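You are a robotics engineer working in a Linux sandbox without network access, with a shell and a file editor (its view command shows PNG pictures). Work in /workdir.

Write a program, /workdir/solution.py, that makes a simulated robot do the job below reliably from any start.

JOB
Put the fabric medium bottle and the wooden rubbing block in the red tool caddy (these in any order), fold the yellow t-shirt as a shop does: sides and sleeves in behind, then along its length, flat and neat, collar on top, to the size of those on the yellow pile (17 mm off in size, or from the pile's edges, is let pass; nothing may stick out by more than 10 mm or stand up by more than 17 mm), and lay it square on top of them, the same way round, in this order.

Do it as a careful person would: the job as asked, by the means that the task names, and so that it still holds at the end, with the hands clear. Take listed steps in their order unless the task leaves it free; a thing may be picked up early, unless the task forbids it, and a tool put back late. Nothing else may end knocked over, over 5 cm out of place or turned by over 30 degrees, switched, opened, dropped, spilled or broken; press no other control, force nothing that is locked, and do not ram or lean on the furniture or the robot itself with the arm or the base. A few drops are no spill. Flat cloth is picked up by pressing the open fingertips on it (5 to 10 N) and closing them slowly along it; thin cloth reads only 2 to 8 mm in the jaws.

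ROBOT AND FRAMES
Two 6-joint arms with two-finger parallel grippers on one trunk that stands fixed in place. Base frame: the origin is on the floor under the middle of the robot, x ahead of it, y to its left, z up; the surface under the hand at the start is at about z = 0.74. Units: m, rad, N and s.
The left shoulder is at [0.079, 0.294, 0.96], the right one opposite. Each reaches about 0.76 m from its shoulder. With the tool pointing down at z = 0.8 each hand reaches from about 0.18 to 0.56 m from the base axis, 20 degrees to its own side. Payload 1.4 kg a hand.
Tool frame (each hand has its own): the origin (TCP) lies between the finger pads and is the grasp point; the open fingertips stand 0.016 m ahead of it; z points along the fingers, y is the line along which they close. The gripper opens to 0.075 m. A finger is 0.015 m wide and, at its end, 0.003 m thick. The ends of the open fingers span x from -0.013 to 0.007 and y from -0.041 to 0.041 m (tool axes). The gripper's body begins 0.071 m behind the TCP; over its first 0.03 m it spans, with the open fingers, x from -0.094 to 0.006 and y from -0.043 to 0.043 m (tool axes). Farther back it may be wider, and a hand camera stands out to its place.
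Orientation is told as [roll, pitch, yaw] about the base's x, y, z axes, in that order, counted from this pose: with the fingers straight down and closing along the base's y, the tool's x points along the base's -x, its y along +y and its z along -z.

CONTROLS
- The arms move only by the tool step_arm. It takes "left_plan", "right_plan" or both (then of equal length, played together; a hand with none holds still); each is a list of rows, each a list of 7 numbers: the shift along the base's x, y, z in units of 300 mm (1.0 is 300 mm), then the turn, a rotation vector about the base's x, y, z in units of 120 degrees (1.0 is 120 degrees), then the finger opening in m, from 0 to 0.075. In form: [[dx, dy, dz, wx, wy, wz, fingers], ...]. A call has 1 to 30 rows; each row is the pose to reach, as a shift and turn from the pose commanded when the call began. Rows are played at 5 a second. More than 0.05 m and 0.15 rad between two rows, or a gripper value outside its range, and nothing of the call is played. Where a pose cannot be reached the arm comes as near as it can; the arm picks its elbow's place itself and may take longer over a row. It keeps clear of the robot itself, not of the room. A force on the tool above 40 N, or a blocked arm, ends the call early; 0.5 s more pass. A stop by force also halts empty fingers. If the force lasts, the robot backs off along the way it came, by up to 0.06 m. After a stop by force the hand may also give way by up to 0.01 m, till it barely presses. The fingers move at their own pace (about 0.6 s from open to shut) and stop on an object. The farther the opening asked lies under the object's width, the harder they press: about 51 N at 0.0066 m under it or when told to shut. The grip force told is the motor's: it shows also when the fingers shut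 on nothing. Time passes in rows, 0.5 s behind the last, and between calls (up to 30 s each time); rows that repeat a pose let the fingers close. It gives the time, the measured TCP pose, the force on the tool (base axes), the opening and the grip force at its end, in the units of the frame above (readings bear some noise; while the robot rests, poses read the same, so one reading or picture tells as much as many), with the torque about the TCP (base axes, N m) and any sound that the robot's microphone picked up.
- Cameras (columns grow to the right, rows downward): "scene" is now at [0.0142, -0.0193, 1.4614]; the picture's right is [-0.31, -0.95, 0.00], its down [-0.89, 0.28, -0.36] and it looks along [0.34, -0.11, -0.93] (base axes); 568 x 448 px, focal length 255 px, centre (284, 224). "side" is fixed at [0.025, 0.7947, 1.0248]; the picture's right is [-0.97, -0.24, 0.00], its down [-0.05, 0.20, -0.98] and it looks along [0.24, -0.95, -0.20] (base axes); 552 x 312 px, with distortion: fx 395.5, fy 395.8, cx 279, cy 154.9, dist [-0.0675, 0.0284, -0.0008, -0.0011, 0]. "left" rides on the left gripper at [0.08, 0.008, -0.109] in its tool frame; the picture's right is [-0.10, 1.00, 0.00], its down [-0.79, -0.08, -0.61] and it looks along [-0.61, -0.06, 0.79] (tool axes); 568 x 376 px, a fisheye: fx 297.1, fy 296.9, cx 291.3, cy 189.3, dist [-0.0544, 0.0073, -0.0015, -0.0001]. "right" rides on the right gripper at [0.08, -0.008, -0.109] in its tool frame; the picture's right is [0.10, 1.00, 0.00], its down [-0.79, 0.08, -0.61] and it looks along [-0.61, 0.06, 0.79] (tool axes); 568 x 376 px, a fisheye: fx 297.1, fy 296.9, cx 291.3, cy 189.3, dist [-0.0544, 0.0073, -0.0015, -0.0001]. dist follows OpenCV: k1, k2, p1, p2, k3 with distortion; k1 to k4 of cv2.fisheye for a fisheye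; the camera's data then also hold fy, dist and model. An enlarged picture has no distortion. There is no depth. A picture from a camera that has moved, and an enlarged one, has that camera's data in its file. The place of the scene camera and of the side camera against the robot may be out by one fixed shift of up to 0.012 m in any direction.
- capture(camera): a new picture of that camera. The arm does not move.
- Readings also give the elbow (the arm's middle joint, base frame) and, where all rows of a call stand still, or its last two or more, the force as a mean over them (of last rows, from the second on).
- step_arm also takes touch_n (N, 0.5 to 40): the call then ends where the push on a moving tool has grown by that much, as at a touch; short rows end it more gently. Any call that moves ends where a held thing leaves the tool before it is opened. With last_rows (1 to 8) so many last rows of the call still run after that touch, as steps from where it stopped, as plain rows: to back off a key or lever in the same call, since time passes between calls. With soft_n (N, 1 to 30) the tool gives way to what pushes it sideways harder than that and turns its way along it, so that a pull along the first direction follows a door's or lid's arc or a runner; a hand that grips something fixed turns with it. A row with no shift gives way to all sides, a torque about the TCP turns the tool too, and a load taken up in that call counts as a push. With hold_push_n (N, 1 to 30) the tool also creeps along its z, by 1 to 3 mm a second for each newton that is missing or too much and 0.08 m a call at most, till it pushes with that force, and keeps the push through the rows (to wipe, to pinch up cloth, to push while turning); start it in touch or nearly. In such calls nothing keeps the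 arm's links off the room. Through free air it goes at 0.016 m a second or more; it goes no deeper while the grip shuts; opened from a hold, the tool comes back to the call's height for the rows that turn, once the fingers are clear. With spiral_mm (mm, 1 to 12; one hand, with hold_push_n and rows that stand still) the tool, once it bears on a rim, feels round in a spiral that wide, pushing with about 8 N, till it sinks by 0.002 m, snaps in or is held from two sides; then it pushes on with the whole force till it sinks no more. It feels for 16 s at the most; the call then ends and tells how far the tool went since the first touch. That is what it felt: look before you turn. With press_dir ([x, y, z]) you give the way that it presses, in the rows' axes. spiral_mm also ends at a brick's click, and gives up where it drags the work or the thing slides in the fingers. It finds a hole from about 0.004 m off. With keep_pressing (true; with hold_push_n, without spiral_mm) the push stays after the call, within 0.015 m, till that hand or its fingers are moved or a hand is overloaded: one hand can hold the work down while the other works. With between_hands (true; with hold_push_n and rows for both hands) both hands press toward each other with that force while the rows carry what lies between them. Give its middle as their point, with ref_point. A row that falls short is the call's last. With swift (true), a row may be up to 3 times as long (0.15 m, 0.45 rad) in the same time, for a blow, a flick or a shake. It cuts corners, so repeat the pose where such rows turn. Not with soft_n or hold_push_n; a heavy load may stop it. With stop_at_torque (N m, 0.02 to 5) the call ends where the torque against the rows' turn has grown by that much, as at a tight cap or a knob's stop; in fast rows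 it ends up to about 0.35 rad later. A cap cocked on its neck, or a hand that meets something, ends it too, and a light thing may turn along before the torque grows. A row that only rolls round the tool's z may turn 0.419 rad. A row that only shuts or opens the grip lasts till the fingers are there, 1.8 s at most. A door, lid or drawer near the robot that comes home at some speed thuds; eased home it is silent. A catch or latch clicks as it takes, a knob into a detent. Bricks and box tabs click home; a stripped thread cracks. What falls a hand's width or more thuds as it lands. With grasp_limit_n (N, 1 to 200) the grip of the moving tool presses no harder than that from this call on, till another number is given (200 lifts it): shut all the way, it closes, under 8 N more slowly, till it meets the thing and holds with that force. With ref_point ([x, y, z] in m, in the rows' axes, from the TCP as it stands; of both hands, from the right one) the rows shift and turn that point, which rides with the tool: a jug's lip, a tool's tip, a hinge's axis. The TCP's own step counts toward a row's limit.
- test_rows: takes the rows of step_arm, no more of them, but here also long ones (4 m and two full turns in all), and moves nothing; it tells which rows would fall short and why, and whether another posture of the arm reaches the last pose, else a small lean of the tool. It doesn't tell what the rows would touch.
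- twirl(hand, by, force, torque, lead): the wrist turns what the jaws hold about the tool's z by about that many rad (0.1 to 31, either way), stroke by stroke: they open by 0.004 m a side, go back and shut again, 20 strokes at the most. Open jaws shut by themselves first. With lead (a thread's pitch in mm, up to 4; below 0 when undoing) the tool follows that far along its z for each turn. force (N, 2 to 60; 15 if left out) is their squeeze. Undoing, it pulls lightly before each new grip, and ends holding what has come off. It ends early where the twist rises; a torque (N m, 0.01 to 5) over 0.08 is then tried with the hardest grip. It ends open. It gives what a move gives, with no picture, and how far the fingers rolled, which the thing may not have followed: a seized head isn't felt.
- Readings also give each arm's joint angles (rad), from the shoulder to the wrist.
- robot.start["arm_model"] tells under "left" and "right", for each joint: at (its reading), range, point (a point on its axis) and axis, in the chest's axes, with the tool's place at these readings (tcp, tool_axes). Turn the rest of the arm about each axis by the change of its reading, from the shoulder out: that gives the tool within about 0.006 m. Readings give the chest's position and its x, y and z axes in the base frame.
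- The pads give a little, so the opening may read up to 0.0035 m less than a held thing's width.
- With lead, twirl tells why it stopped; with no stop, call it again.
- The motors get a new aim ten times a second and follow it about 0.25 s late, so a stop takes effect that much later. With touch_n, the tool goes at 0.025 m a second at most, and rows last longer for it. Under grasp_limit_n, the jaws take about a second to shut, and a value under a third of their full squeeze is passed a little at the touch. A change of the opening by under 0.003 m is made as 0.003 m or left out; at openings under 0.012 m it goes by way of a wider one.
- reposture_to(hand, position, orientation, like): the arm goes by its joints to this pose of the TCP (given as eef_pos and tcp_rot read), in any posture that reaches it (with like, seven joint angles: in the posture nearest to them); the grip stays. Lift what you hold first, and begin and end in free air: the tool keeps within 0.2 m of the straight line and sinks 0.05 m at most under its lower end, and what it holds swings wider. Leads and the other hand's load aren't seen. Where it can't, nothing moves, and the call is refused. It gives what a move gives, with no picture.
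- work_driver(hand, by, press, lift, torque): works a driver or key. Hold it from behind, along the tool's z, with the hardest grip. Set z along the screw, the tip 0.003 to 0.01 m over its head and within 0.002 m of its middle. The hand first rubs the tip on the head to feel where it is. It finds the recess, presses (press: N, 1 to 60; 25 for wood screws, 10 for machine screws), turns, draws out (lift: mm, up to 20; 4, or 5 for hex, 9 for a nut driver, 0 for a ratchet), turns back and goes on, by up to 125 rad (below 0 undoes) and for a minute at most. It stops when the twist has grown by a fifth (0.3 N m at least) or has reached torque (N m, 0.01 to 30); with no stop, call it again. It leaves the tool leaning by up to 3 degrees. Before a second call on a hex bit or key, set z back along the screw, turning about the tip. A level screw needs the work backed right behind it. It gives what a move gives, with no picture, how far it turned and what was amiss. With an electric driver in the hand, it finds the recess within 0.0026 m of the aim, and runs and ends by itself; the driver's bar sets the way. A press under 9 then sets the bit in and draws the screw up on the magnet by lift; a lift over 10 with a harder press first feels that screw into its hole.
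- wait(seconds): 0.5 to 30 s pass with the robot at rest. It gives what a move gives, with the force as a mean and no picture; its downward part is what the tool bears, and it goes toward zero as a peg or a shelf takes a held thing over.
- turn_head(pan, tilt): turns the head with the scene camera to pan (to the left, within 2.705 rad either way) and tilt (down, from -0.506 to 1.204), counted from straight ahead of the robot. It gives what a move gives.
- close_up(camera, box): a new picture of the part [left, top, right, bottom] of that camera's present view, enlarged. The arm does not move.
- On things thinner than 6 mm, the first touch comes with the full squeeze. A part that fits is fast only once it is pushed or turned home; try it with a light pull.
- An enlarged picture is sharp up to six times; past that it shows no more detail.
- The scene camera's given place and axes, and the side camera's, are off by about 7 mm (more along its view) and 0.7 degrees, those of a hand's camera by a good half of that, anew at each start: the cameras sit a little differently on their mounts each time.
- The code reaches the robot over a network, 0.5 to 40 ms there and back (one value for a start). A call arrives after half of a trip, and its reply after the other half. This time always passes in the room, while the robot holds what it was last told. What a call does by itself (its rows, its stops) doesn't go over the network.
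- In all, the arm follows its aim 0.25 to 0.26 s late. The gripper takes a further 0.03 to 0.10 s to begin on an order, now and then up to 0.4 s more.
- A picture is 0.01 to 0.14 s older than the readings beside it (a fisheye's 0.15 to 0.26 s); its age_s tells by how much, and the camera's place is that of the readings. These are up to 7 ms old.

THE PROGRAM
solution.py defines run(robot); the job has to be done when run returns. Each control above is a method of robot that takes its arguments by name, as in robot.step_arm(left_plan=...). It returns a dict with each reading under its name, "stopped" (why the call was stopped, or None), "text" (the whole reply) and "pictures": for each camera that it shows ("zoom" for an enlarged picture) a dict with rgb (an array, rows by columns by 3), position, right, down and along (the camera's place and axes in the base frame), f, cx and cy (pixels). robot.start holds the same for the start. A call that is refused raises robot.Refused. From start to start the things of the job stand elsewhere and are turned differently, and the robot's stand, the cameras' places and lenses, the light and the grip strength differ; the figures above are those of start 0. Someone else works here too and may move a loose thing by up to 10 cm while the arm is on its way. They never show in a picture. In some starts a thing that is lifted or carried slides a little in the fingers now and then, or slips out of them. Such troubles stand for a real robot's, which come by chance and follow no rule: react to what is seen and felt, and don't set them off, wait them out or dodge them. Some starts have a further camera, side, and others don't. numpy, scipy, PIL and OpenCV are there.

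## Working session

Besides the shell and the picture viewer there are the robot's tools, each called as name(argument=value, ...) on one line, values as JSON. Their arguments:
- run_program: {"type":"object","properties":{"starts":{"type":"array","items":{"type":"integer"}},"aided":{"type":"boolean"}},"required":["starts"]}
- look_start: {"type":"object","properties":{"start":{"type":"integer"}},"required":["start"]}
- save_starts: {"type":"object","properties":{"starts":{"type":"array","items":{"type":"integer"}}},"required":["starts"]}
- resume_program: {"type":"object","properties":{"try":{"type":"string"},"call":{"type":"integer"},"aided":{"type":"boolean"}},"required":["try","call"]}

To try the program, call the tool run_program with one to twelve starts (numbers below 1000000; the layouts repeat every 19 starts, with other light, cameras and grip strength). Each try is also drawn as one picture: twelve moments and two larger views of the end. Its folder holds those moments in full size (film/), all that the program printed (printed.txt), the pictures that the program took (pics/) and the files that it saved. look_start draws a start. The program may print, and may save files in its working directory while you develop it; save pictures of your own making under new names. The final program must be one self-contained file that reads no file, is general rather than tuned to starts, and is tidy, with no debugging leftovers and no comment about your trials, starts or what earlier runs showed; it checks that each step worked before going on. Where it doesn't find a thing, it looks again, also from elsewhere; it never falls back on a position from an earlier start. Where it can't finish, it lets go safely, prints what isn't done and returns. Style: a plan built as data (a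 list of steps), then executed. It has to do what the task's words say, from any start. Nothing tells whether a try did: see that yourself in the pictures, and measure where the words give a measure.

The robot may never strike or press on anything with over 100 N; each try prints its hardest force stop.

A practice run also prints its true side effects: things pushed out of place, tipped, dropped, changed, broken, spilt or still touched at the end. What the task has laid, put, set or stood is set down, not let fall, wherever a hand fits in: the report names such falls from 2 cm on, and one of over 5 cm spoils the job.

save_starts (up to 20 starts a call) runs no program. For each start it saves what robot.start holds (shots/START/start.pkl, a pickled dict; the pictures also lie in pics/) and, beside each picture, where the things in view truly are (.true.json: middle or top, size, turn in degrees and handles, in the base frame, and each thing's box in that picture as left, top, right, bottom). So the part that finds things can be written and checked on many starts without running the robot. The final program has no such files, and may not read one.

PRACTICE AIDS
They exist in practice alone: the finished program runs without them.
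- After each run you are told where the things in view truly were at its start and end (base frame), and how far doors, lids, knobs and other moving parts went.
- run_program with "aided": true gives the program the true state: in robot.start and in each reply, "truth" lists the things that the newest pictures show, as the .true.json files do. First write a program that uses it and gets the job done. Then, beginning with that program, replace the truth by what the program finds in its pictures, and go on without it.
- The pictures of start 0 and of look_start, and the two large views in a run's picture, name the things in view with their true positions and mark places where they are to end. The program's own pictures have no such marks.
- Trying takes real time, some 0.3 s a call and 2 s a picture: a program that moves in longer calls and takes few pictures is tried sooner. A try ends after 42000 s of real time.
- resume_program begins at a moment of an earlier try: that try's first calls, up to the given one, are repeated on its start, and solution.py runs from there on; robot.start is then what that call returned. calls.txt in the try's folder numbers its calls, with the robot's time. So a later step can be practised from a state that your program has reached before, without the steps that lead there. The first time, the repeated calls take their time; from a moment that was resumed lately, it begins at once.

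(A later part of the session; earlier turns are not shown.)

View /workdir/dev/t.png

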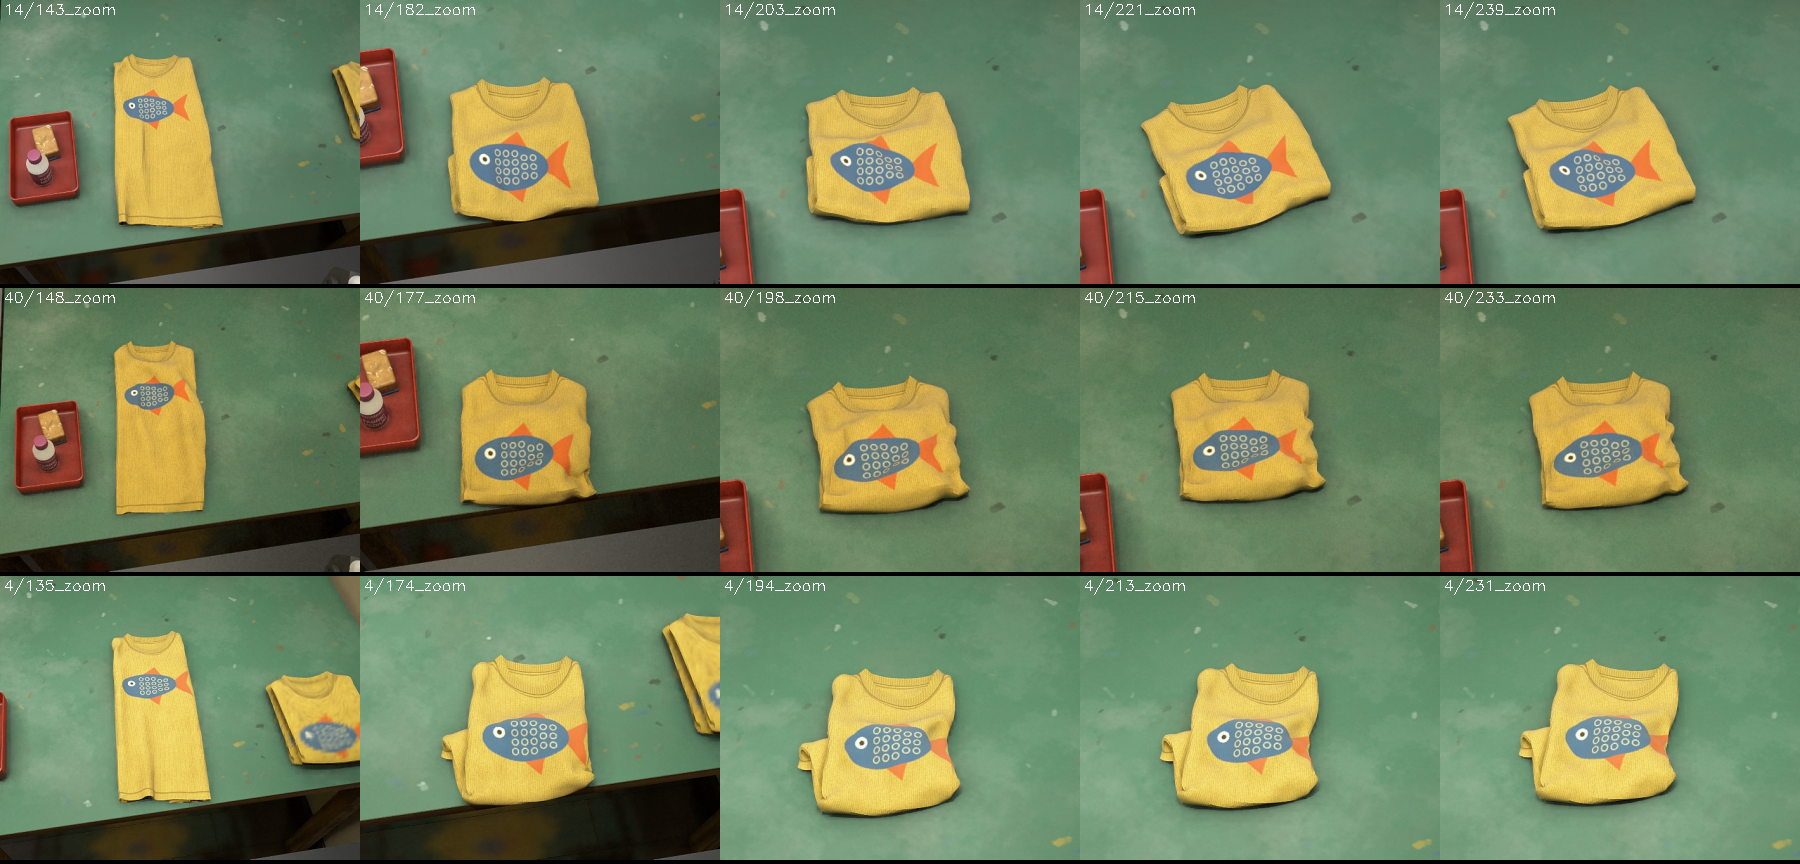

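```bash
cd /workdir; wc -l src/*.py; cat src/f_fold.py
```

```text
  107 src/a_head.py
  200 src/b_view.py
  112 src/c_find.py
  284 src/d_arms.py
  293 src/e_job.py
  549 src/f_fold.py
   47 src/g_run.py
 1592 total

# ---------------------------------------------------------------- cloth

PINCH_OPENING, PINCH_PUSH = 0.045, 5
FOUR_PLIES, BOTH_PLIES, ONE_PLY = 0.003, 0.0023, 0.0013
RIDGE, HOVER = 0.018, 0.062
NEAREST_TIP = (0.218, -np.inf, -np.inf)
# The way of the opening fingers as (outward, up, opening).
RELEASE = [(0.008, 0.0, 0.024), (0.016, 0.03, 0.024)]


def touching_height(pose):
    """How high the fingertips' middle is when their lowest corner is on the cloth."""
    return CLOTH_Z + np.abs(np.sin(np.radians(pose.lean[1:]))) @ [0.01, pose.opening / 2]


def pinch_pose(job, hand, point, yaw, pitch, **limits):
    pose = Pose(raised(point, CLOTH_Z + 0.005), np.array([yaw, pitch, 0]), PINCH_OPENING)
    return job.arms.posture(hand, pose, PINCH_CHANGES, **limits)


def press_on(job, poses, lags):
    """Sets the open fingertips on the cloth, level, and learns the arms' error in height from the touch."""
    arms = job.arms
    job.approach({hand: pose.shifted(0.04 * UP - lags[hand]) for hand, pose in poses.items()})
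    arms.play([{hand: arms.levelled(hand, pose).shifted(0.01 * UP - lags[hand]) for hand, pose in poses.items()}], pace=0.02)
    if arms.touch_down(poses, PINCH_PUSH):
        for hand, pose in poses.items():
            arms.correct(hand, np.clip(touching_height(pose) - arms.measured(hand).tip[2], -0.02, 0.02) * UP)


def pinch(job, places, outline, least=BOTH_PLIES, along=np.zeros(3), skew=1.0):
    """Presses the open fingertips on the cloth and closes them along it.

    places gives each hand's (point, yaw, pitch); outline is cloth for the hands' cameras to go by.
    In the direction `along` both hands have to miss their points alike, to within `skew`.
    """
    arms, misses = job.arms, {}
    poses = {hand: pinch_pose(job, hand, *place) or pinch_pose(job, hand, *place, slack=0.012)
             for hand, place in places.items()}
    if None in poses.values():
        raise Trouble("the shirt is out of reach")
    lags = job.home_in({hand: pose.shifted(HOVER * UP) for hand, pose in poses.items()}, outline)
    for attempt in range(4):
        for _ in range(4):
            press_on(job, poses, lags)
            for hand, pose in poses.items():
                if along.any():
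                    job.sight(hand, outline)
                misses[hand] = LEVEL @ (arms.measured(hand).tip - pose.tip)
            print("misses", misses)  # DEV
            if all(np.linalg.norm(misses[hand]) < 0.007 for hand in poses) and np.ptp(np.dot(list(misses.values()), along)) < skew:
                break
            others = [misses[hand] @ along * along for hand in misses if hand not in poses]
            lags = {hand: lags[hand] + misses[hand] - sum(others) for hand in poses}
            arms.play([{hand: arms.aim[hand].shifted(0.03 * UP) for hand in poses}])
        else:
            press_on(job, poses, lags)
        arms.grip(poses, 0.0, hold_push_n=PINCH_PUSH, **DOWNWARD)
        poses = {hand: pose.opened(pose.opening + 0.005) for hand, pose in poses.items()
                 if not (least if attempt < 2 else ONE_PLY) <= arms.width(hand) < 0.016}
        if not poses:
            return
        arms.play([{hand: arms.aim[hand].shifted(rise * UP).opened(pose.opening) for hand, pose in poses.items()}
                   for rise in (0.01, 0.04)])
    raise Trouble("the fingers get no hold on the shirt")


def carry_cloth(job, ways, pace):
    if not job.arms.move(ways, pace):
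        raise Trouble("an arm was stopped while it carried the shirt")
    if min(map(job.arms.width, ways)) < 0.001:
        raise Trouble("the shirt slipped out of the fingers")


def let_go(job, hands, outward, way=RELEASE):
    """Opens the fingers so that they wipe the pinched ridge outward, and takes the hands away."""
    arms, outward = job.arms, raised(outward, 0.0)
    arms.move({hand: [Pose(np.maximum(arms.aim[hand].tip + out * outward + up * UP, NEAREST_TIP), arms.aim[hand].lean, opening)
                      for out, up, opening in way] for hand in hands}, pace=0.016)
    arms.park(hands, rise=0.06)


# ---------------------------------------------------------------- the sides

HEM_POINT, SHOULDER_POINT, SIDE_POINT = np.array([(0.028, 0.098), (0.392, 0.098), (0.13, 0.135)])
HEM_RANGE, STRIP_ANGLE, STRIP_Y = (0.26, 0.303), -5.0, -0.03
TAUT = 0.012
# The way of the held line as (distance to the right of where it ends, height): hanging free, down to
# the right so that the right side lies face down, and back over it so that the left side goes under.
ZIGZAG = [(-0.044, 0.361)] * 4 + [(0.041, 0.322), (0.174, 0.242), (0.251, 0.178),
                                  (0.212, 0.178), (0.106, 0.058), (0.06, 0.026), (RIDGE, 0.012)]
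# For each hand: how much farther it goes before it turns back, and how it leans as it does.
TURNING, TRAILING = {"left": 0.0, "right": 0.016}, {"left": -30, "right": 0}


def locate_shirt(job, guess, outline):
    for _ in range(2):
        view = job.look(shirt_box(guess))
        fit = fit_outline(view, guess, outline)
        if fit:
            return fit[0], chart(view, shirt_box(fit[0]), CLOTH_Z)
        guess = guess_shirt(job.look_round()) or guess
    raise Trouble("the shirt does not lie flat where it can be seen")


def hem_in_reach(job):
    """Whether the left hand can pinch the hem with its fingers square to the fold line, and with some reach to spare."""
    pose = pinch_pose(job, "left", job.shirt.at(HEM_POINT) + (0, -0.006), job.shirt.angle, 0)
    return pose is not None and abs(pose.lean[0] - job.shirt.angle) < 15


def shoulder_in_reach(job):
    pose = pinch_pose(job, "right", job.shirt.at(SHOULDER_POINT), job.shirt.angle, 25, slack=0.035)
    return pose is not None and pose.lean[1] < 34


def pinch_and_draw(job, point, in_reach, beyond=0.0):
    """Pinches the flat shirt with the left hand and draws it, away from its middle, till it is in reach."""
    arms = job.arms
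    shirt, outline = locate_shirt(job, job.shirt, SHIRT_OUTLINE)
    pinch(job, {"left": (shirt.at(point), shirt.angle, 0)}, outline)
    way = normed(point - SHIRT_MIDDLE)
    for pull in np.arange(0, 0.16, 0.005):
        job.shirt = shirt.shifted(pull * way)
        if job.shirt.origin[0] < 0.212 or in_reach(job):
            break
    job.shirt = job.shirt.shifted(beyond * way)
    left = Pose(arms.measured("left").tip + raised(job.shirt.origin - shirt.origin, 0.008),
                np.array([*arms.aim["left"].lean[:2], -10]), 0.0)
    right = pinch_pose(job, "right", job.shirt.at(SHOULDER_POINT), shirt.angle, 25)
    carry_cloth(job, {"left": [arms.posture("left", left, other=right, margin=0.025) or left]}, 0.02)


def take_hem(job):
    """Pinches the left fold line at the hem. A shirt that lies too far to the right is first drawn by its side."""
    job.shirt, _ = locate_shirt(job, job.shirt, SHIRT_OUTLINE)
    if not hem_in_reach(job):
        pinch_and_draw(job, SIDE_POINT, hem_in_reach, beyond=0.015)
        let_go(job, ["left"], job.shirt.axes[1])
    pinch_and_draw(job, HEM_POINT, shoulder_in_reach)


def take_shoulder(job):
    job.shirt, outline = locate_shirt(job, job.shirt, SHIRT_OUTLINE[SHIRT_OUTLINE[:, 0] > 0.24])
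    pinch(job, {"right": (job.shirt.at(SHOULDER_POINT), job.shirt.angle, 25)}, outline)


def fold_sides(job):
    """Lifts the shirt by the held line and lays it down in a zigzag, which puts both sides in behind."""
    arms = job.arms
    crease = Frame(np.array([np.clip(job.table_edge + 0.02, *HEM_RANGE), STRIP_Y]), STRIP_ANGLE)
    held = {hand: arms.measured(hand) for hand in HANDS}
    line = held["right"].tip - held["left"].tip
    ways = {}
    for hand, u in (("left", -TAUT / 2), ("right", np.linalg.norm(line) + TAUT / 2)):
        lean = np.array([arms.aim[hand].lean[0] + crease.angle - heading(line), arms.aim[hand].lean[1], 0])
        ways[hand] = [replace(arms.aim[hand], tip=held[hand].tip + 0.04 * UP)]
        ways[hand] += [Pose(raised(crease.at((HEM_POINT[0] + u, -aside - TURNING[hand] * (aside > 0.19))), CLOTH_Z + height),
                            lean, 0.0) for aside, height in ZIGZAG]
        ways[hand][-3:] = [replace(pose, lean=lean + (0, 0, TRAILING[hand])) for pose in ways[hand][-3:]]
    carry_cloth(job, {hand: way[:5] for hand, way in ways.items()}, pace=0.025)
    carry_cloth(job, {hand: way[5:8] for hand, way in ways.items()}, pace=0.025)
    carry_cloth(job, {hand: way[8:] for hand, way in ways.items()}, pace=0.025)
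    across = raised(crease.axes[1], 0.0)
    arms.settle({hand: way[-1] for hand, way in ways.items()}, keep=np.outer(across, across))
    let_go(job, HANDS, crease.axes[1])
    job.shirt = crease.shifted((SHIRT_LENGTH, -FOLDED_WIDTH / 2))
    job.hook("strip")  # DEV


# ---------------------------------------------------------------- the partly folded shirt

# From here on the shirt's frame has its origin on the middle line, level with the collar's tips.
STRIP_THICKNESS, PACKET_THICKNESS = 0.011, 0.026


def see_folded(job, length, z):
    """A view of the partly folded shirt, and the points that it covers at height z."""
    middle = job.shirt.shifted((-length / 2, 0))
    for box in (box_round(middle.at(CORNERS * [length, FOLDED_WIDTH]), 0.06), TABLE_AREA):
        view = job.look(box)
        patches = cloth_patches(view, box, [z], length / 10)
        if patches:
            return view, min(patches, key=lambda patch: np.linalg.norm(patch.mean(0) - middle.origin))
    raise Trouble("the shirt is not in view")


def folded_edges(view, points, thickness):
    """The edges in space of the partly folded shirt: its rim half way up, its print on top."""
    inside, outline = cKDTree(points[::7]), []
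    for part, inner in ((0.4, False), (1.0, True)):
        edges = chart(view, box_round(points, 0.02), CLOTH_Z + part * thickness)
        cover = inside.query_ball_point(edges[:, :2], 0.01, return_length=True)
        outline.append(edges[(cover > 0) & ((cover > 36) == inner)])
    return np.vstack(outline)


def find_marks(job, view, points, floor, thickness):
    """The middles of the collar and of the print of the partly folded shirt."""
    oval = next(find_prints(view, box_round(points, 0.0), floor + thickness), None)
    if oval is None:
        raise Trouble("the shirt does not lie face up")
    return np.array([find_collar(view, oval.shifted(-PRINT_FROM_COLLAR), floor + 0.003), oval.origin])


def frame_through(marks, points):
    """The frame in which two points lie at two marks, the first of them exactly."""
    return Frame(points[0], heading(points[0] - points[1]) - heading(marks[0] - marks[1])).shifted(-marks[0])


def side_line(frame, points, side):
    """A frame along the left (1) or right (-1) edge of the shirt with its sides folded in."""
    u, v = frame.local(points).T
    stations = np.arange(0.05 - SHIRT_LENGTH, -0.055, 0.01)
    edge = [side * np.max(side * v[abs(u - station) < 0.002], initial=-1.0) for station in stations]
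    slope, offset = np.polyfit(stations, edge, 1)
    return Frame(frame.at((0, offset)), frame.angle + np.degrees(np.arctan(slope)))


def measure_strip(job):
    """Sets the frame of the shirt with its sides folded in, and the places of its marks. Returns its width and edges."""
    view, points = see_folded(job, SHIRT_LENGTH, CLOTH_Z + 0.4 * STRIP_THICKNESS)
    marks = find_marks(job, view, points, CLOTH_Z, STRIP_THICKNESS)
    job.shirt = Frame(marks[0], job.shirt.angle)
    for _ in range(2):
        left, right = (side_line(job.shirt, points, side) for side in (1, -1))
        job.shirt = Frame((left.origin + right.origin) / 2, (left.angle + right.angle) / 2)
    job.marks = job.shirt.local(marks)
    middle = (-SHIRT_LENGTH / 2, 0)
    return np.linalg.norm(left.at(middle) - right.at(middle)), folded_edges(view, points, STRIP_THICKNESS)


def measure_packet(job):
    """Sets the frame, the length and the edges of the folded shirt."""
    view, points = see_folded(job, FOLDED_LENGTH, CLOTH_Z + 0.4 * PACKET_THICKNESS)
    job.shirt = frame_through(job.marks, find_marks(job, view, points, CLOTH_Z, PACKET_THICKNESS))
    u, v = job.shirt.local(points).T
    job.packet_length = -np.mean([u[abs(v - side * PINCH_ASIDE) < 0.008].min(initial=0.0) for side in (1, -1)])
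    job.packet_edges = folded_edges(view, points, PACKET_THICKNESS)


# ---------------------------------------------------------------- the length

# How far the last fold lies from the collar's tips, and each pinch from the middle line.
FOLD_FROM_COLLAR, PINCH_ASIDE = 0.225, 0.06
# How the hands are held across the shirt, as (yaw, pitch): leaning apart, with their bodies side by side.
CROSS_LEANS = {"left": (-98, 38), "right": (78, 36)}
# The way of the held fold as (distance from its farthest or nearest place, height): up and on, which draws the hem
# after it, then back over the hem half. It stays low, so that the sides and sleeves stay in.
RISING = [(-0.03, 0.07), (0.0, 0.11)]
TUCKING = [(0.085, 0.11), (0.042, 0.066), (0.014, 0.032), (0.0, 0.018)]
NEAREST_FOLD, FOLD_TRAVEL, FOLD_ADVANCE = 0.262, 0.275, (0.03, 0.08)


def pinch_across(job, u, outline, least, skew):
    """Pinches the folded shirt near both its sides. Returns where in its frame each hand holds it."""
    pinch(job, {hand: (job.shirt.at((u, side * PINCH_ASIDE)), *CROSS_LEANS[hand]) for hand, side in SIDES.items()},
          outline, least, raised(job.shirt.axes[0], 0.0), skew)
    return {hand: job.shirt.local(job.arms.measured(hand).tip) for hand in HANDS}


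def held_pose(hand, point, z, tilt=0):
    """A pose of a hand that holds the shirt across; a tilt swings its fingertips toward the collar."""
    return Pose(raised(point, z), np.array([*CROSS_LEANS[hand], SIDES[hand] * tilt]), 0.0)


def fold_length(job):
    """Lifts the middle of the shirt and lays the collar half over the hem half, whose end is left curled under."""
    width, outline = measure_strip(job)
    print("width", width, job.shirt, job.marks)  # DEV
    held = pinch_across(job, -FOLD_FROM_COLLAR, outline, FOUR_PLIES, skew=0.0015)
    print("held", held)  # DEV
    fold = job.shirt.shifted((-FOLD_FROM_COLLAR, 0))
    nearest = max(NEAREST_FOLD, job.table_edge + 0.02) - fold.origin[0]
    farthest = np.clip(nearest + FOLD_TRAVEL, *FOLD_ADVANCE)
    way = [(0.0, 0.03)] + [(farthest + u, height) for u, height in RISING] + [(nearest + u, height) for u, height in TUCKING]
    carry_cloth(job, {hand: [held_pose(hand, fold.at((u, held[hand][1] + 0.002 * side)), CLOTH_Z + height) for u, height in way]
                      for hand, side in SIDES.items()}, 0.03)
    job.hook("top")  # DEV
    job.shirt = job.shirt.shifted((nearest - RIDGE, 0))
    let_go(job, HANDS, -fold.axes[0])
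    job.hook("folded")  # DEV


# ---------------------------------------------------------------- sliding

PILE_SPOTS, PILE_PRESS = [(0, 0), (-0.03, 0.015), (-0.05, 0.03)], 12
PACKET_SPOT, PACKET_PRESS = np.array([-0.15, 0.05]), 5
WORKING_ANGLE, WORKING_GAP = -3.0, 0.02
# How far from its place a thing that has been slid may lie: along it, across it and in degrees.
SLIDE_SLACK = np.array([0.014, 0.014, 6])


def misplacement(frame, goal):
    """How many times SLIDE_SLACK a frame lies from its goal."""
    return np.max(np.abs([*goal.local(frame.origin), frame.angle - goal.angle]) / SLIDE_SLACK)


def press_along(job, rows, force):
    """From just over the first row ({hand: pose}), presses on what lies there and slides it through the others."""
    arms = job.arms
    if arms.touch_down(rows[0], force):
        offsets = {hand: arms.measured(hand).tip - start.tip for hand, start in rows[0].items()}
        twists = {hand: arms.aim[hand].lean - start.lean for hand, start in rows[0].items()}
        for row in rows[1:] + rows[-1:]:
            misses = {hand: LEVEL @ (end.tip + offsets[hand] - arms.measured(hand).tip) for hand, end in row.items()}
            if max(map(np.linalg.norm, misses.values())) > 0.004:
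                arms.play([{hand: Pose(arms.aim[hand].tip + misses[hand], end.lean + twists[hand], end.opening)
                            for hand, end in row.items()}], pace=0.02, hold_push_n=force, **DOWNWARD)
    eased = {hand: replace(arms.aim[hand], tip=raised(arms.measured(hand).tip, arms.aim[hand].tip[2])) for hand in rows[0]}
    arms.play([eased, {hand: pose.shifted(0.04 * UP) for hand, pose in eased.items()}], pace=0.015)


def slide(job, rows, force):
    """Sets the fingertips on what lies at the first row, slides it through the others and takes the hands away."""
    arms = job.arms
    arms.move({hand: [start.shifted(0.08 * UP), start.shifted(0.035 * UP)] for hand, start in rows[0].items()})
    arms.play([{hand: arms.levelled(hand, start).shifted(0.015 * UP) for hand, start in rows[0].items()}])
    press_along(job, rows, force)
    arms.park(list(rows[0]))


def working_place(job):
    """Where the pile is put for the shirt to be laid on it: within reach of both hands, a hand's room from the caddy."""
    y = min(-0.09, job.arms.obstacles["caddy"][0][1] - FOLDED_WIDTH / 2 - 0.085)
    return Frame(np.array([max(0.357, job.table_edge + 0.06), y]), WORKING_ANGLE)


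def packet_row(job, frame, spread):
    """Both hands' poses for pressing on the folded shirt where it lies in a frame."""
    return job.arms.leaning({hand: held_pose(hand, frame.at((PACKET_SPOT + (0, spread)) * (1, side)), CLOTH_Z + 0.008).opened(0.02)
                             for hand, side in SIDES.items()})


def push_shirt_out(job):
    """Slides the folded shirt outward with both hands, to make room for the pile between it and the robot."""
    measure_packet(job)
    for _ in range(3):
        goal = working_place(job).shifted((FOLDED_LENGTH / 2 + WORKING_GAP + job.packet_length, 0))
        parts = np.linspace(0, 1, 2 + int(np.linalg.norm(goal.origin - job.shirt.origin) / 0.045))
        slide(job, [packet_row(job, job.shirt.towards(goal, part), 0.002 * (part > 0)) for part in parts], PACKET_PRESS)
        job.shirt = goal
        measure_packet(job)
        job.hook("pushed")  # DEV
        if misplacement(job.shirt, goal) < 1:
            return
    if misplacement(job.shirt, goal) > 2:
        raise Trouble("the shirt does not slide")


def pile_rows(job, frames):
    """The right hand's poses on one spot of the pile as it goes through some frames, with the fingertips side by side."""
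    for spot, yaw, pitch in itertools.product(PILE_SPOTS, (0, -10, 10, -20, 20), sorted(range(-20, 42, 4), key=abs)):
        poses = [Pose(raised(frame.at(spot), PILE_Z + 0.003), np.array([frame.angle + yaw, pitch, 0]), 0.075) for frame in frames]
        if all(job.arms.allows("right", pose.tip, pose.lean)[0] for pose in poses):
            return [{"right": pose} for pose in poses]
    raise Trouble("the pile is out of reach")


def fetch_pile(job):
    """Slides the pile in line with the shirt, behind its fold."""
    job.pile_home = see_pile(job, job.pile.origin)
    job.set_pile(job.pile_home, PILE_Z)
    goal = job.shirt.shifted((-job.packet_length - WORKING_GAP - FOLDED_LENGTH / 2, 0))
    for _ in range(3):
        beside = [goal.shifted((0, -0.22))] if goal.local(job.pile.origin)[1] < -0.25 else []
        slide(job, pile_rows(job, [job.pile, *beside, goal]), PILE_PRESS)
        job.set_pile(see_pile(job, goal.origin), PILE_Z)
        if misplacement(job.pile, goal) < 1:
            return
    if misplacement(job.pile, goal) > 2.2:
        raise Trouble("the pile does not come within reach of both hands")


# ---------------------------------------------------------------- onto the pile

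# How far from the fold it is pinched, and how far the fold ends up behind the hands.
FOLD_PINCH, FOLD_OVERRUN = 0.026, 0.03
# The way of the held fold as (distance short of its end, height over the pile, tilt of the hands): first so high that
# the shirt's ends climb the pile's edge, then down. It goes higher still if they take the pile along.
CLIMBING = [(0.19, 0.078, 15), (0.145, 0.078, 15), (0.1, 0.075, 15), (0.055, 0.058, 5)]
LANDING = [(0.022, 0.035, 0), (0.0, 0.016, 0)]
MORE_LIFT, MOST_LIFT, MOST_STEER = 0.025, 0.05, 6.0
# The way of the opening fingers that lays the pinched fold over, as (outward, up, opening).
SMOOTHING = [(0.012, 0.0, 0.03), (0.02, 0.01, 0.03), (0.034, 0.004, 0.03), (0.042, -0.004, 0.03), (0.042, 0.03, 0.03)]


def pile_view(job):
    return job.look(box_round(job.pile.origin, 0.19))


def near_end(job, view):
    """The edges of the pile's near end and print, which stay in view while the shirt is drawn on, in the pile's frame."""
    edges = chart(view, box_round(job.pile.origin, 0.16), PILE_Z - 0.007)
    outline = np.column_stack([job.pile.local(edges), edges[:, 2], edges[:, 3:] @ job.pile.axes.T])
    return outline[(outline[:, 0] < -0.06) & (abs(outline[:, 1]) < 0.11)]


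def follow_pile(job, pile_end):
    """Looks whether the pile's near end is where it was. If it is not, notes where the pile is and returns True."""
    view = pile_view(job)
    gaps, _ = cKDTree(near_end(job, view)[:, :2]).query(pile_end[abs(pile_end[:, 3]) > 0.7, :2])
    fit = np.mean(gaps < 0.004) < 0.35 and fit_outline(view, job.pile, pile_end, least=60)
    print("LAY still", np.mean(gaps < 0.004), len(gaps), fit)  # DEV
    if fit:
        job.set_pile(fit[0], PILE_Z)
    return bool(fit)


def fold_row(job, held, pile, short, height, tilt=0, steer=0.0):
    """The poses in which the hands hold the fold over a pile."""
    fold = Frame(pile.at((FOLD_OVERRUN - job.packet_length / 2 + short, 0)), pile.angle + steer)
    middle = (held["left"][0] + held["right"][0]) / 2
    return {hand: held_pose(hand, fold.at(held[hand] + (-middle, 0.002 * side)), PILE_Z + height, tilt) for hand, side in SIDES.items()}


def carry_fold(job, *rows):
    carry_cloth(job, {hand: [row[hand] for row in rows] for hand in HANDS}, 0.02)


def climb_pile(job, held, pile_end):
    """Draws the held shirt up the pile's edge. A pile that comes along is slid back under the hands."""
    place, lift = job.pile, 0.0
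    carry_fold(job, *({hand: held_pose(hand, job.shirt.at(held[hand]), z, tilt) for hand in HANDS}
                      for z, tilt in ((CLOTH_Z + 0.035, 0), (PILE_Z + CLIMBING[0][1], 15))))
    for short, height, tilt in CLIMBING:
        for _ in range(3):
            carry_fold(job, fold_row(job, held, job.pile, short, height + lift, tilt))
            job.hook("climb")  # DEV
            if not follow_pile(job, pile_end):
                break
            lift = min(lift + MORE_LIFT, MOST_LIFT)
            if misplacement(job.pile, place) > 0.8:
                rows = [fold_row(job, held, pile, min(short, 0.13), 0.02) for pile in (job.pile, place)]
                carry_fold(job, rows[0])
                press_along(job, rows, PILE_PRESS / 2)
                job.set_pile(place, PILE_Z)
                carry_fold(job, fold_row(job, held, place, short + 0.04, height + lift, tilt))
                follow_pile(job, pile_end)


def collar_miss(job, short):
    """How far from its place over the pile the collar of the held shirt is, along the pile and to its left."""
    goal = job.pile.shifted(job.marks[0] + (job.packet_length / 2 + short, 0))
    collar = find_neck(pile_view(job), goal.shifted((0.012, 0)), PILE_Z + 0.012)
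    print("LAY", job.pile, collar is not None and goal.local(collar))  # DEV
    return np.zeros(2) if collar is None else goal.local(collar)


def lay_on_pile(job):
    """Takes the folded shirt by its fold and draws it up onto the pile, which pulls both its halves straight."""
    length, pile_end = job.packet_length, near_end(job, pile_view(job))
    held = pinch_across(job, FOLD_PINCH - length, np.vstack([job.packet_edges, job.pile.place(PILE_OUTLINE)]), BOTH_PLIES, skew=0.004)
    print("held", held)  # DEV
    climb_pile(job, held, pile_end)
    steer = 0.0
    for (last, _, _), (short, height, tilt) in zip([CLIMBING[-1], *LANDING], LANDING):
        beyond, aside = collar_miss(job, last)
        steer = np.clip(steer - 0.8 * np.degrees(aside / length), -MOST_STEER, MOST_STEER)
        print("LAY steer", steer)  # DEV
        carry_fold(job, fold_row(job, held, job.pile, short or np.clip(-beyond / 2, -0.005, 0.01), height, tilt, steer))
        job.hook("over")  # DEV
    let_go(job, HANDS, -job.pile.axes[0], SMOOTHING)
    job.set_pile(job.pile, PILE_Z + PACKET_THICKNESS)
    job.hook("done")  # DEV


# ---------------------------------------------------------------- the pile's way back

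# How the hand may lean otherwise than square to the pile's left foot, where only its fingertips are to touch.
PUSH_CHANGES = np.array([(-yaw, pitch, 0) for yaw in range(0, 32, 2) for pitch in sorted(range(-8, 21, 2), key=abs)])
PUSH_STEP, PUSH_DOWN, PUSH_HEIGHT, PUSH_SPOT = 0.02, 4, 0.008, (0.003, FOLDED_WIDTH / 2 + 0.01)
# The sharpest turn that a pushed pile follows, in degrees a metre, and how far ahead it is steered.
SHARPEST_TURN, LOOK_AHEAD = 200, 0.12
NEAREST_PILE = PLATFORM[1][0] + FOLDED_LENGTH / 2 + 0.04


def stroke(job, goal):
    """The right hand's poses for a push toward goal.

    A pushed pile goes square to the two fingertips, so it is steered like a cart, as far as the wrist turns.
    """
    room = job.arms.obstacles["caddy"][0][1] - job.pile.origin[1] - FOLDED_WIDTH / 2
    gap, lane = np.clip(room - 0.06, 0.014, 0.04), Frame(goal.origin, goal.angle / 2)
    poses, ahead = [], job.pile.shifted((0, gap))
    for count in range(40):
        lean = np.array([90 + ahead.angle, -12 - min(count, 8), 0])
        pose = job.arms.posture("right", Pose(raised(ahead.at(PUSH_SPOT), TABLE_Z + 0.01), lean, 0.075), PUSH_CHANGES, slack=0.016)
        if pose is None:
            break
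        poses.append(pose)
        end = Frame(ahead.origin, pose.lean[0] - 90)
        step = min(PUSH_STEP, -end.local(goal.origin)[1])
        if step < 0.004:
            break
        astray = min(lane.local(end.origin)[0], end.origin[0] - NEAREST_PILE)
        turn = lane.angle - np.clip(np.degrees(astray / LOOK_AHEAD), -25, 25) - end.angle
        sharpest = SHARPEST_TURN * step * (count * PUSH_STEP >= gap)
        ahead = Frame(end.at((0, -step)), end.angle + np.clip(turn, -sharpest, sharpest))
    return poses


def push_pile(job, goal):
    """Slides the pile toward goal with the fingertips against its foot, feeling for the table now and then to stay just over it."""
    arms = job.arms
    poses = stroke(job, goal)
    if len(poses) < 3:
        raise Trouble("the hand does not get beside the pile")
    arms.move({"right": [poses[0].shifted(0.11 * UP)]})
    arms.settle({"right": poses[0]}, keep=LEVEL)
    arms.play([{"right": replace(arms.aim["right"], tip=raised(arms.aim["right"].tip, TABLE_Z + 0.016))}], pace=0.02)
    for part in np.array_split(np.arange(len(poses)), -(-len(poses) // 10)):
        if not arms.touch_down(["right"], PUSH_DOWN) or arms.measured("right").tip[2] > TABLE_Z + 0.025:
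            break
        level = arms.measured("right").tip[2] + PUSH_HEIGHT - poses[0].tip[2]
        if not arms.play([{"right": poses[k].shifted(level * UP)} for k in (max(part[0] - 1, 0), *part)]):
            break
    else:
        arms.settle({"right": poses[-1]}, keep=LEVEL)
    away = raised(0.025 * unit(arms.aim["right"].lean[0]), 0.012)
    job.pile = Frame(arms.measured("right").tip[:2], arms.aim["right"].lean[0] - 90).shifted(np.negative(PUSH_SPOT))
    arms.play([{"right": arms.aim["right"].shifted(away)}])
    arms.park(["right"], rise=0.1)


def is_home(pile, home):
    return np.linalg.norm(pile.origin - home.origin) < 0.045 and abs(pile.angle - home.angle) < 25


def return_pile(job):
    """Slides the pile back to its place, and checks that by the print of the shirt that lies on top."""
    home, job.shirt = job.pile_home, None
    if home is None or is_home(job.pile, home):
        return
    job.arms.obstacles.pop("pile", None)
    marker, _ = see_print(job, job.pile.origin, job.pile_top)
    slip, twist = marker.local(job.pile.origin), job.pile.angle - marker.angle
    for _ in range(3):
        if job.pile.local(home.origin)[1] > -0.035:
            break
        push_pile(job, home)
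        print("PILE pushed", job.pile)  # DEV
        marker, _ = see_print(job, job.pile.origin, job.pile_top)
        job.pile = Frame(marker.at(slip), marker.angle + twist)
        print("PILE", job.pile, home)  # DEV
        job.hook("home")  # DEV
    if not is_home(job.pile, home):
        raise Trouble("the pile is not back in its place")
```

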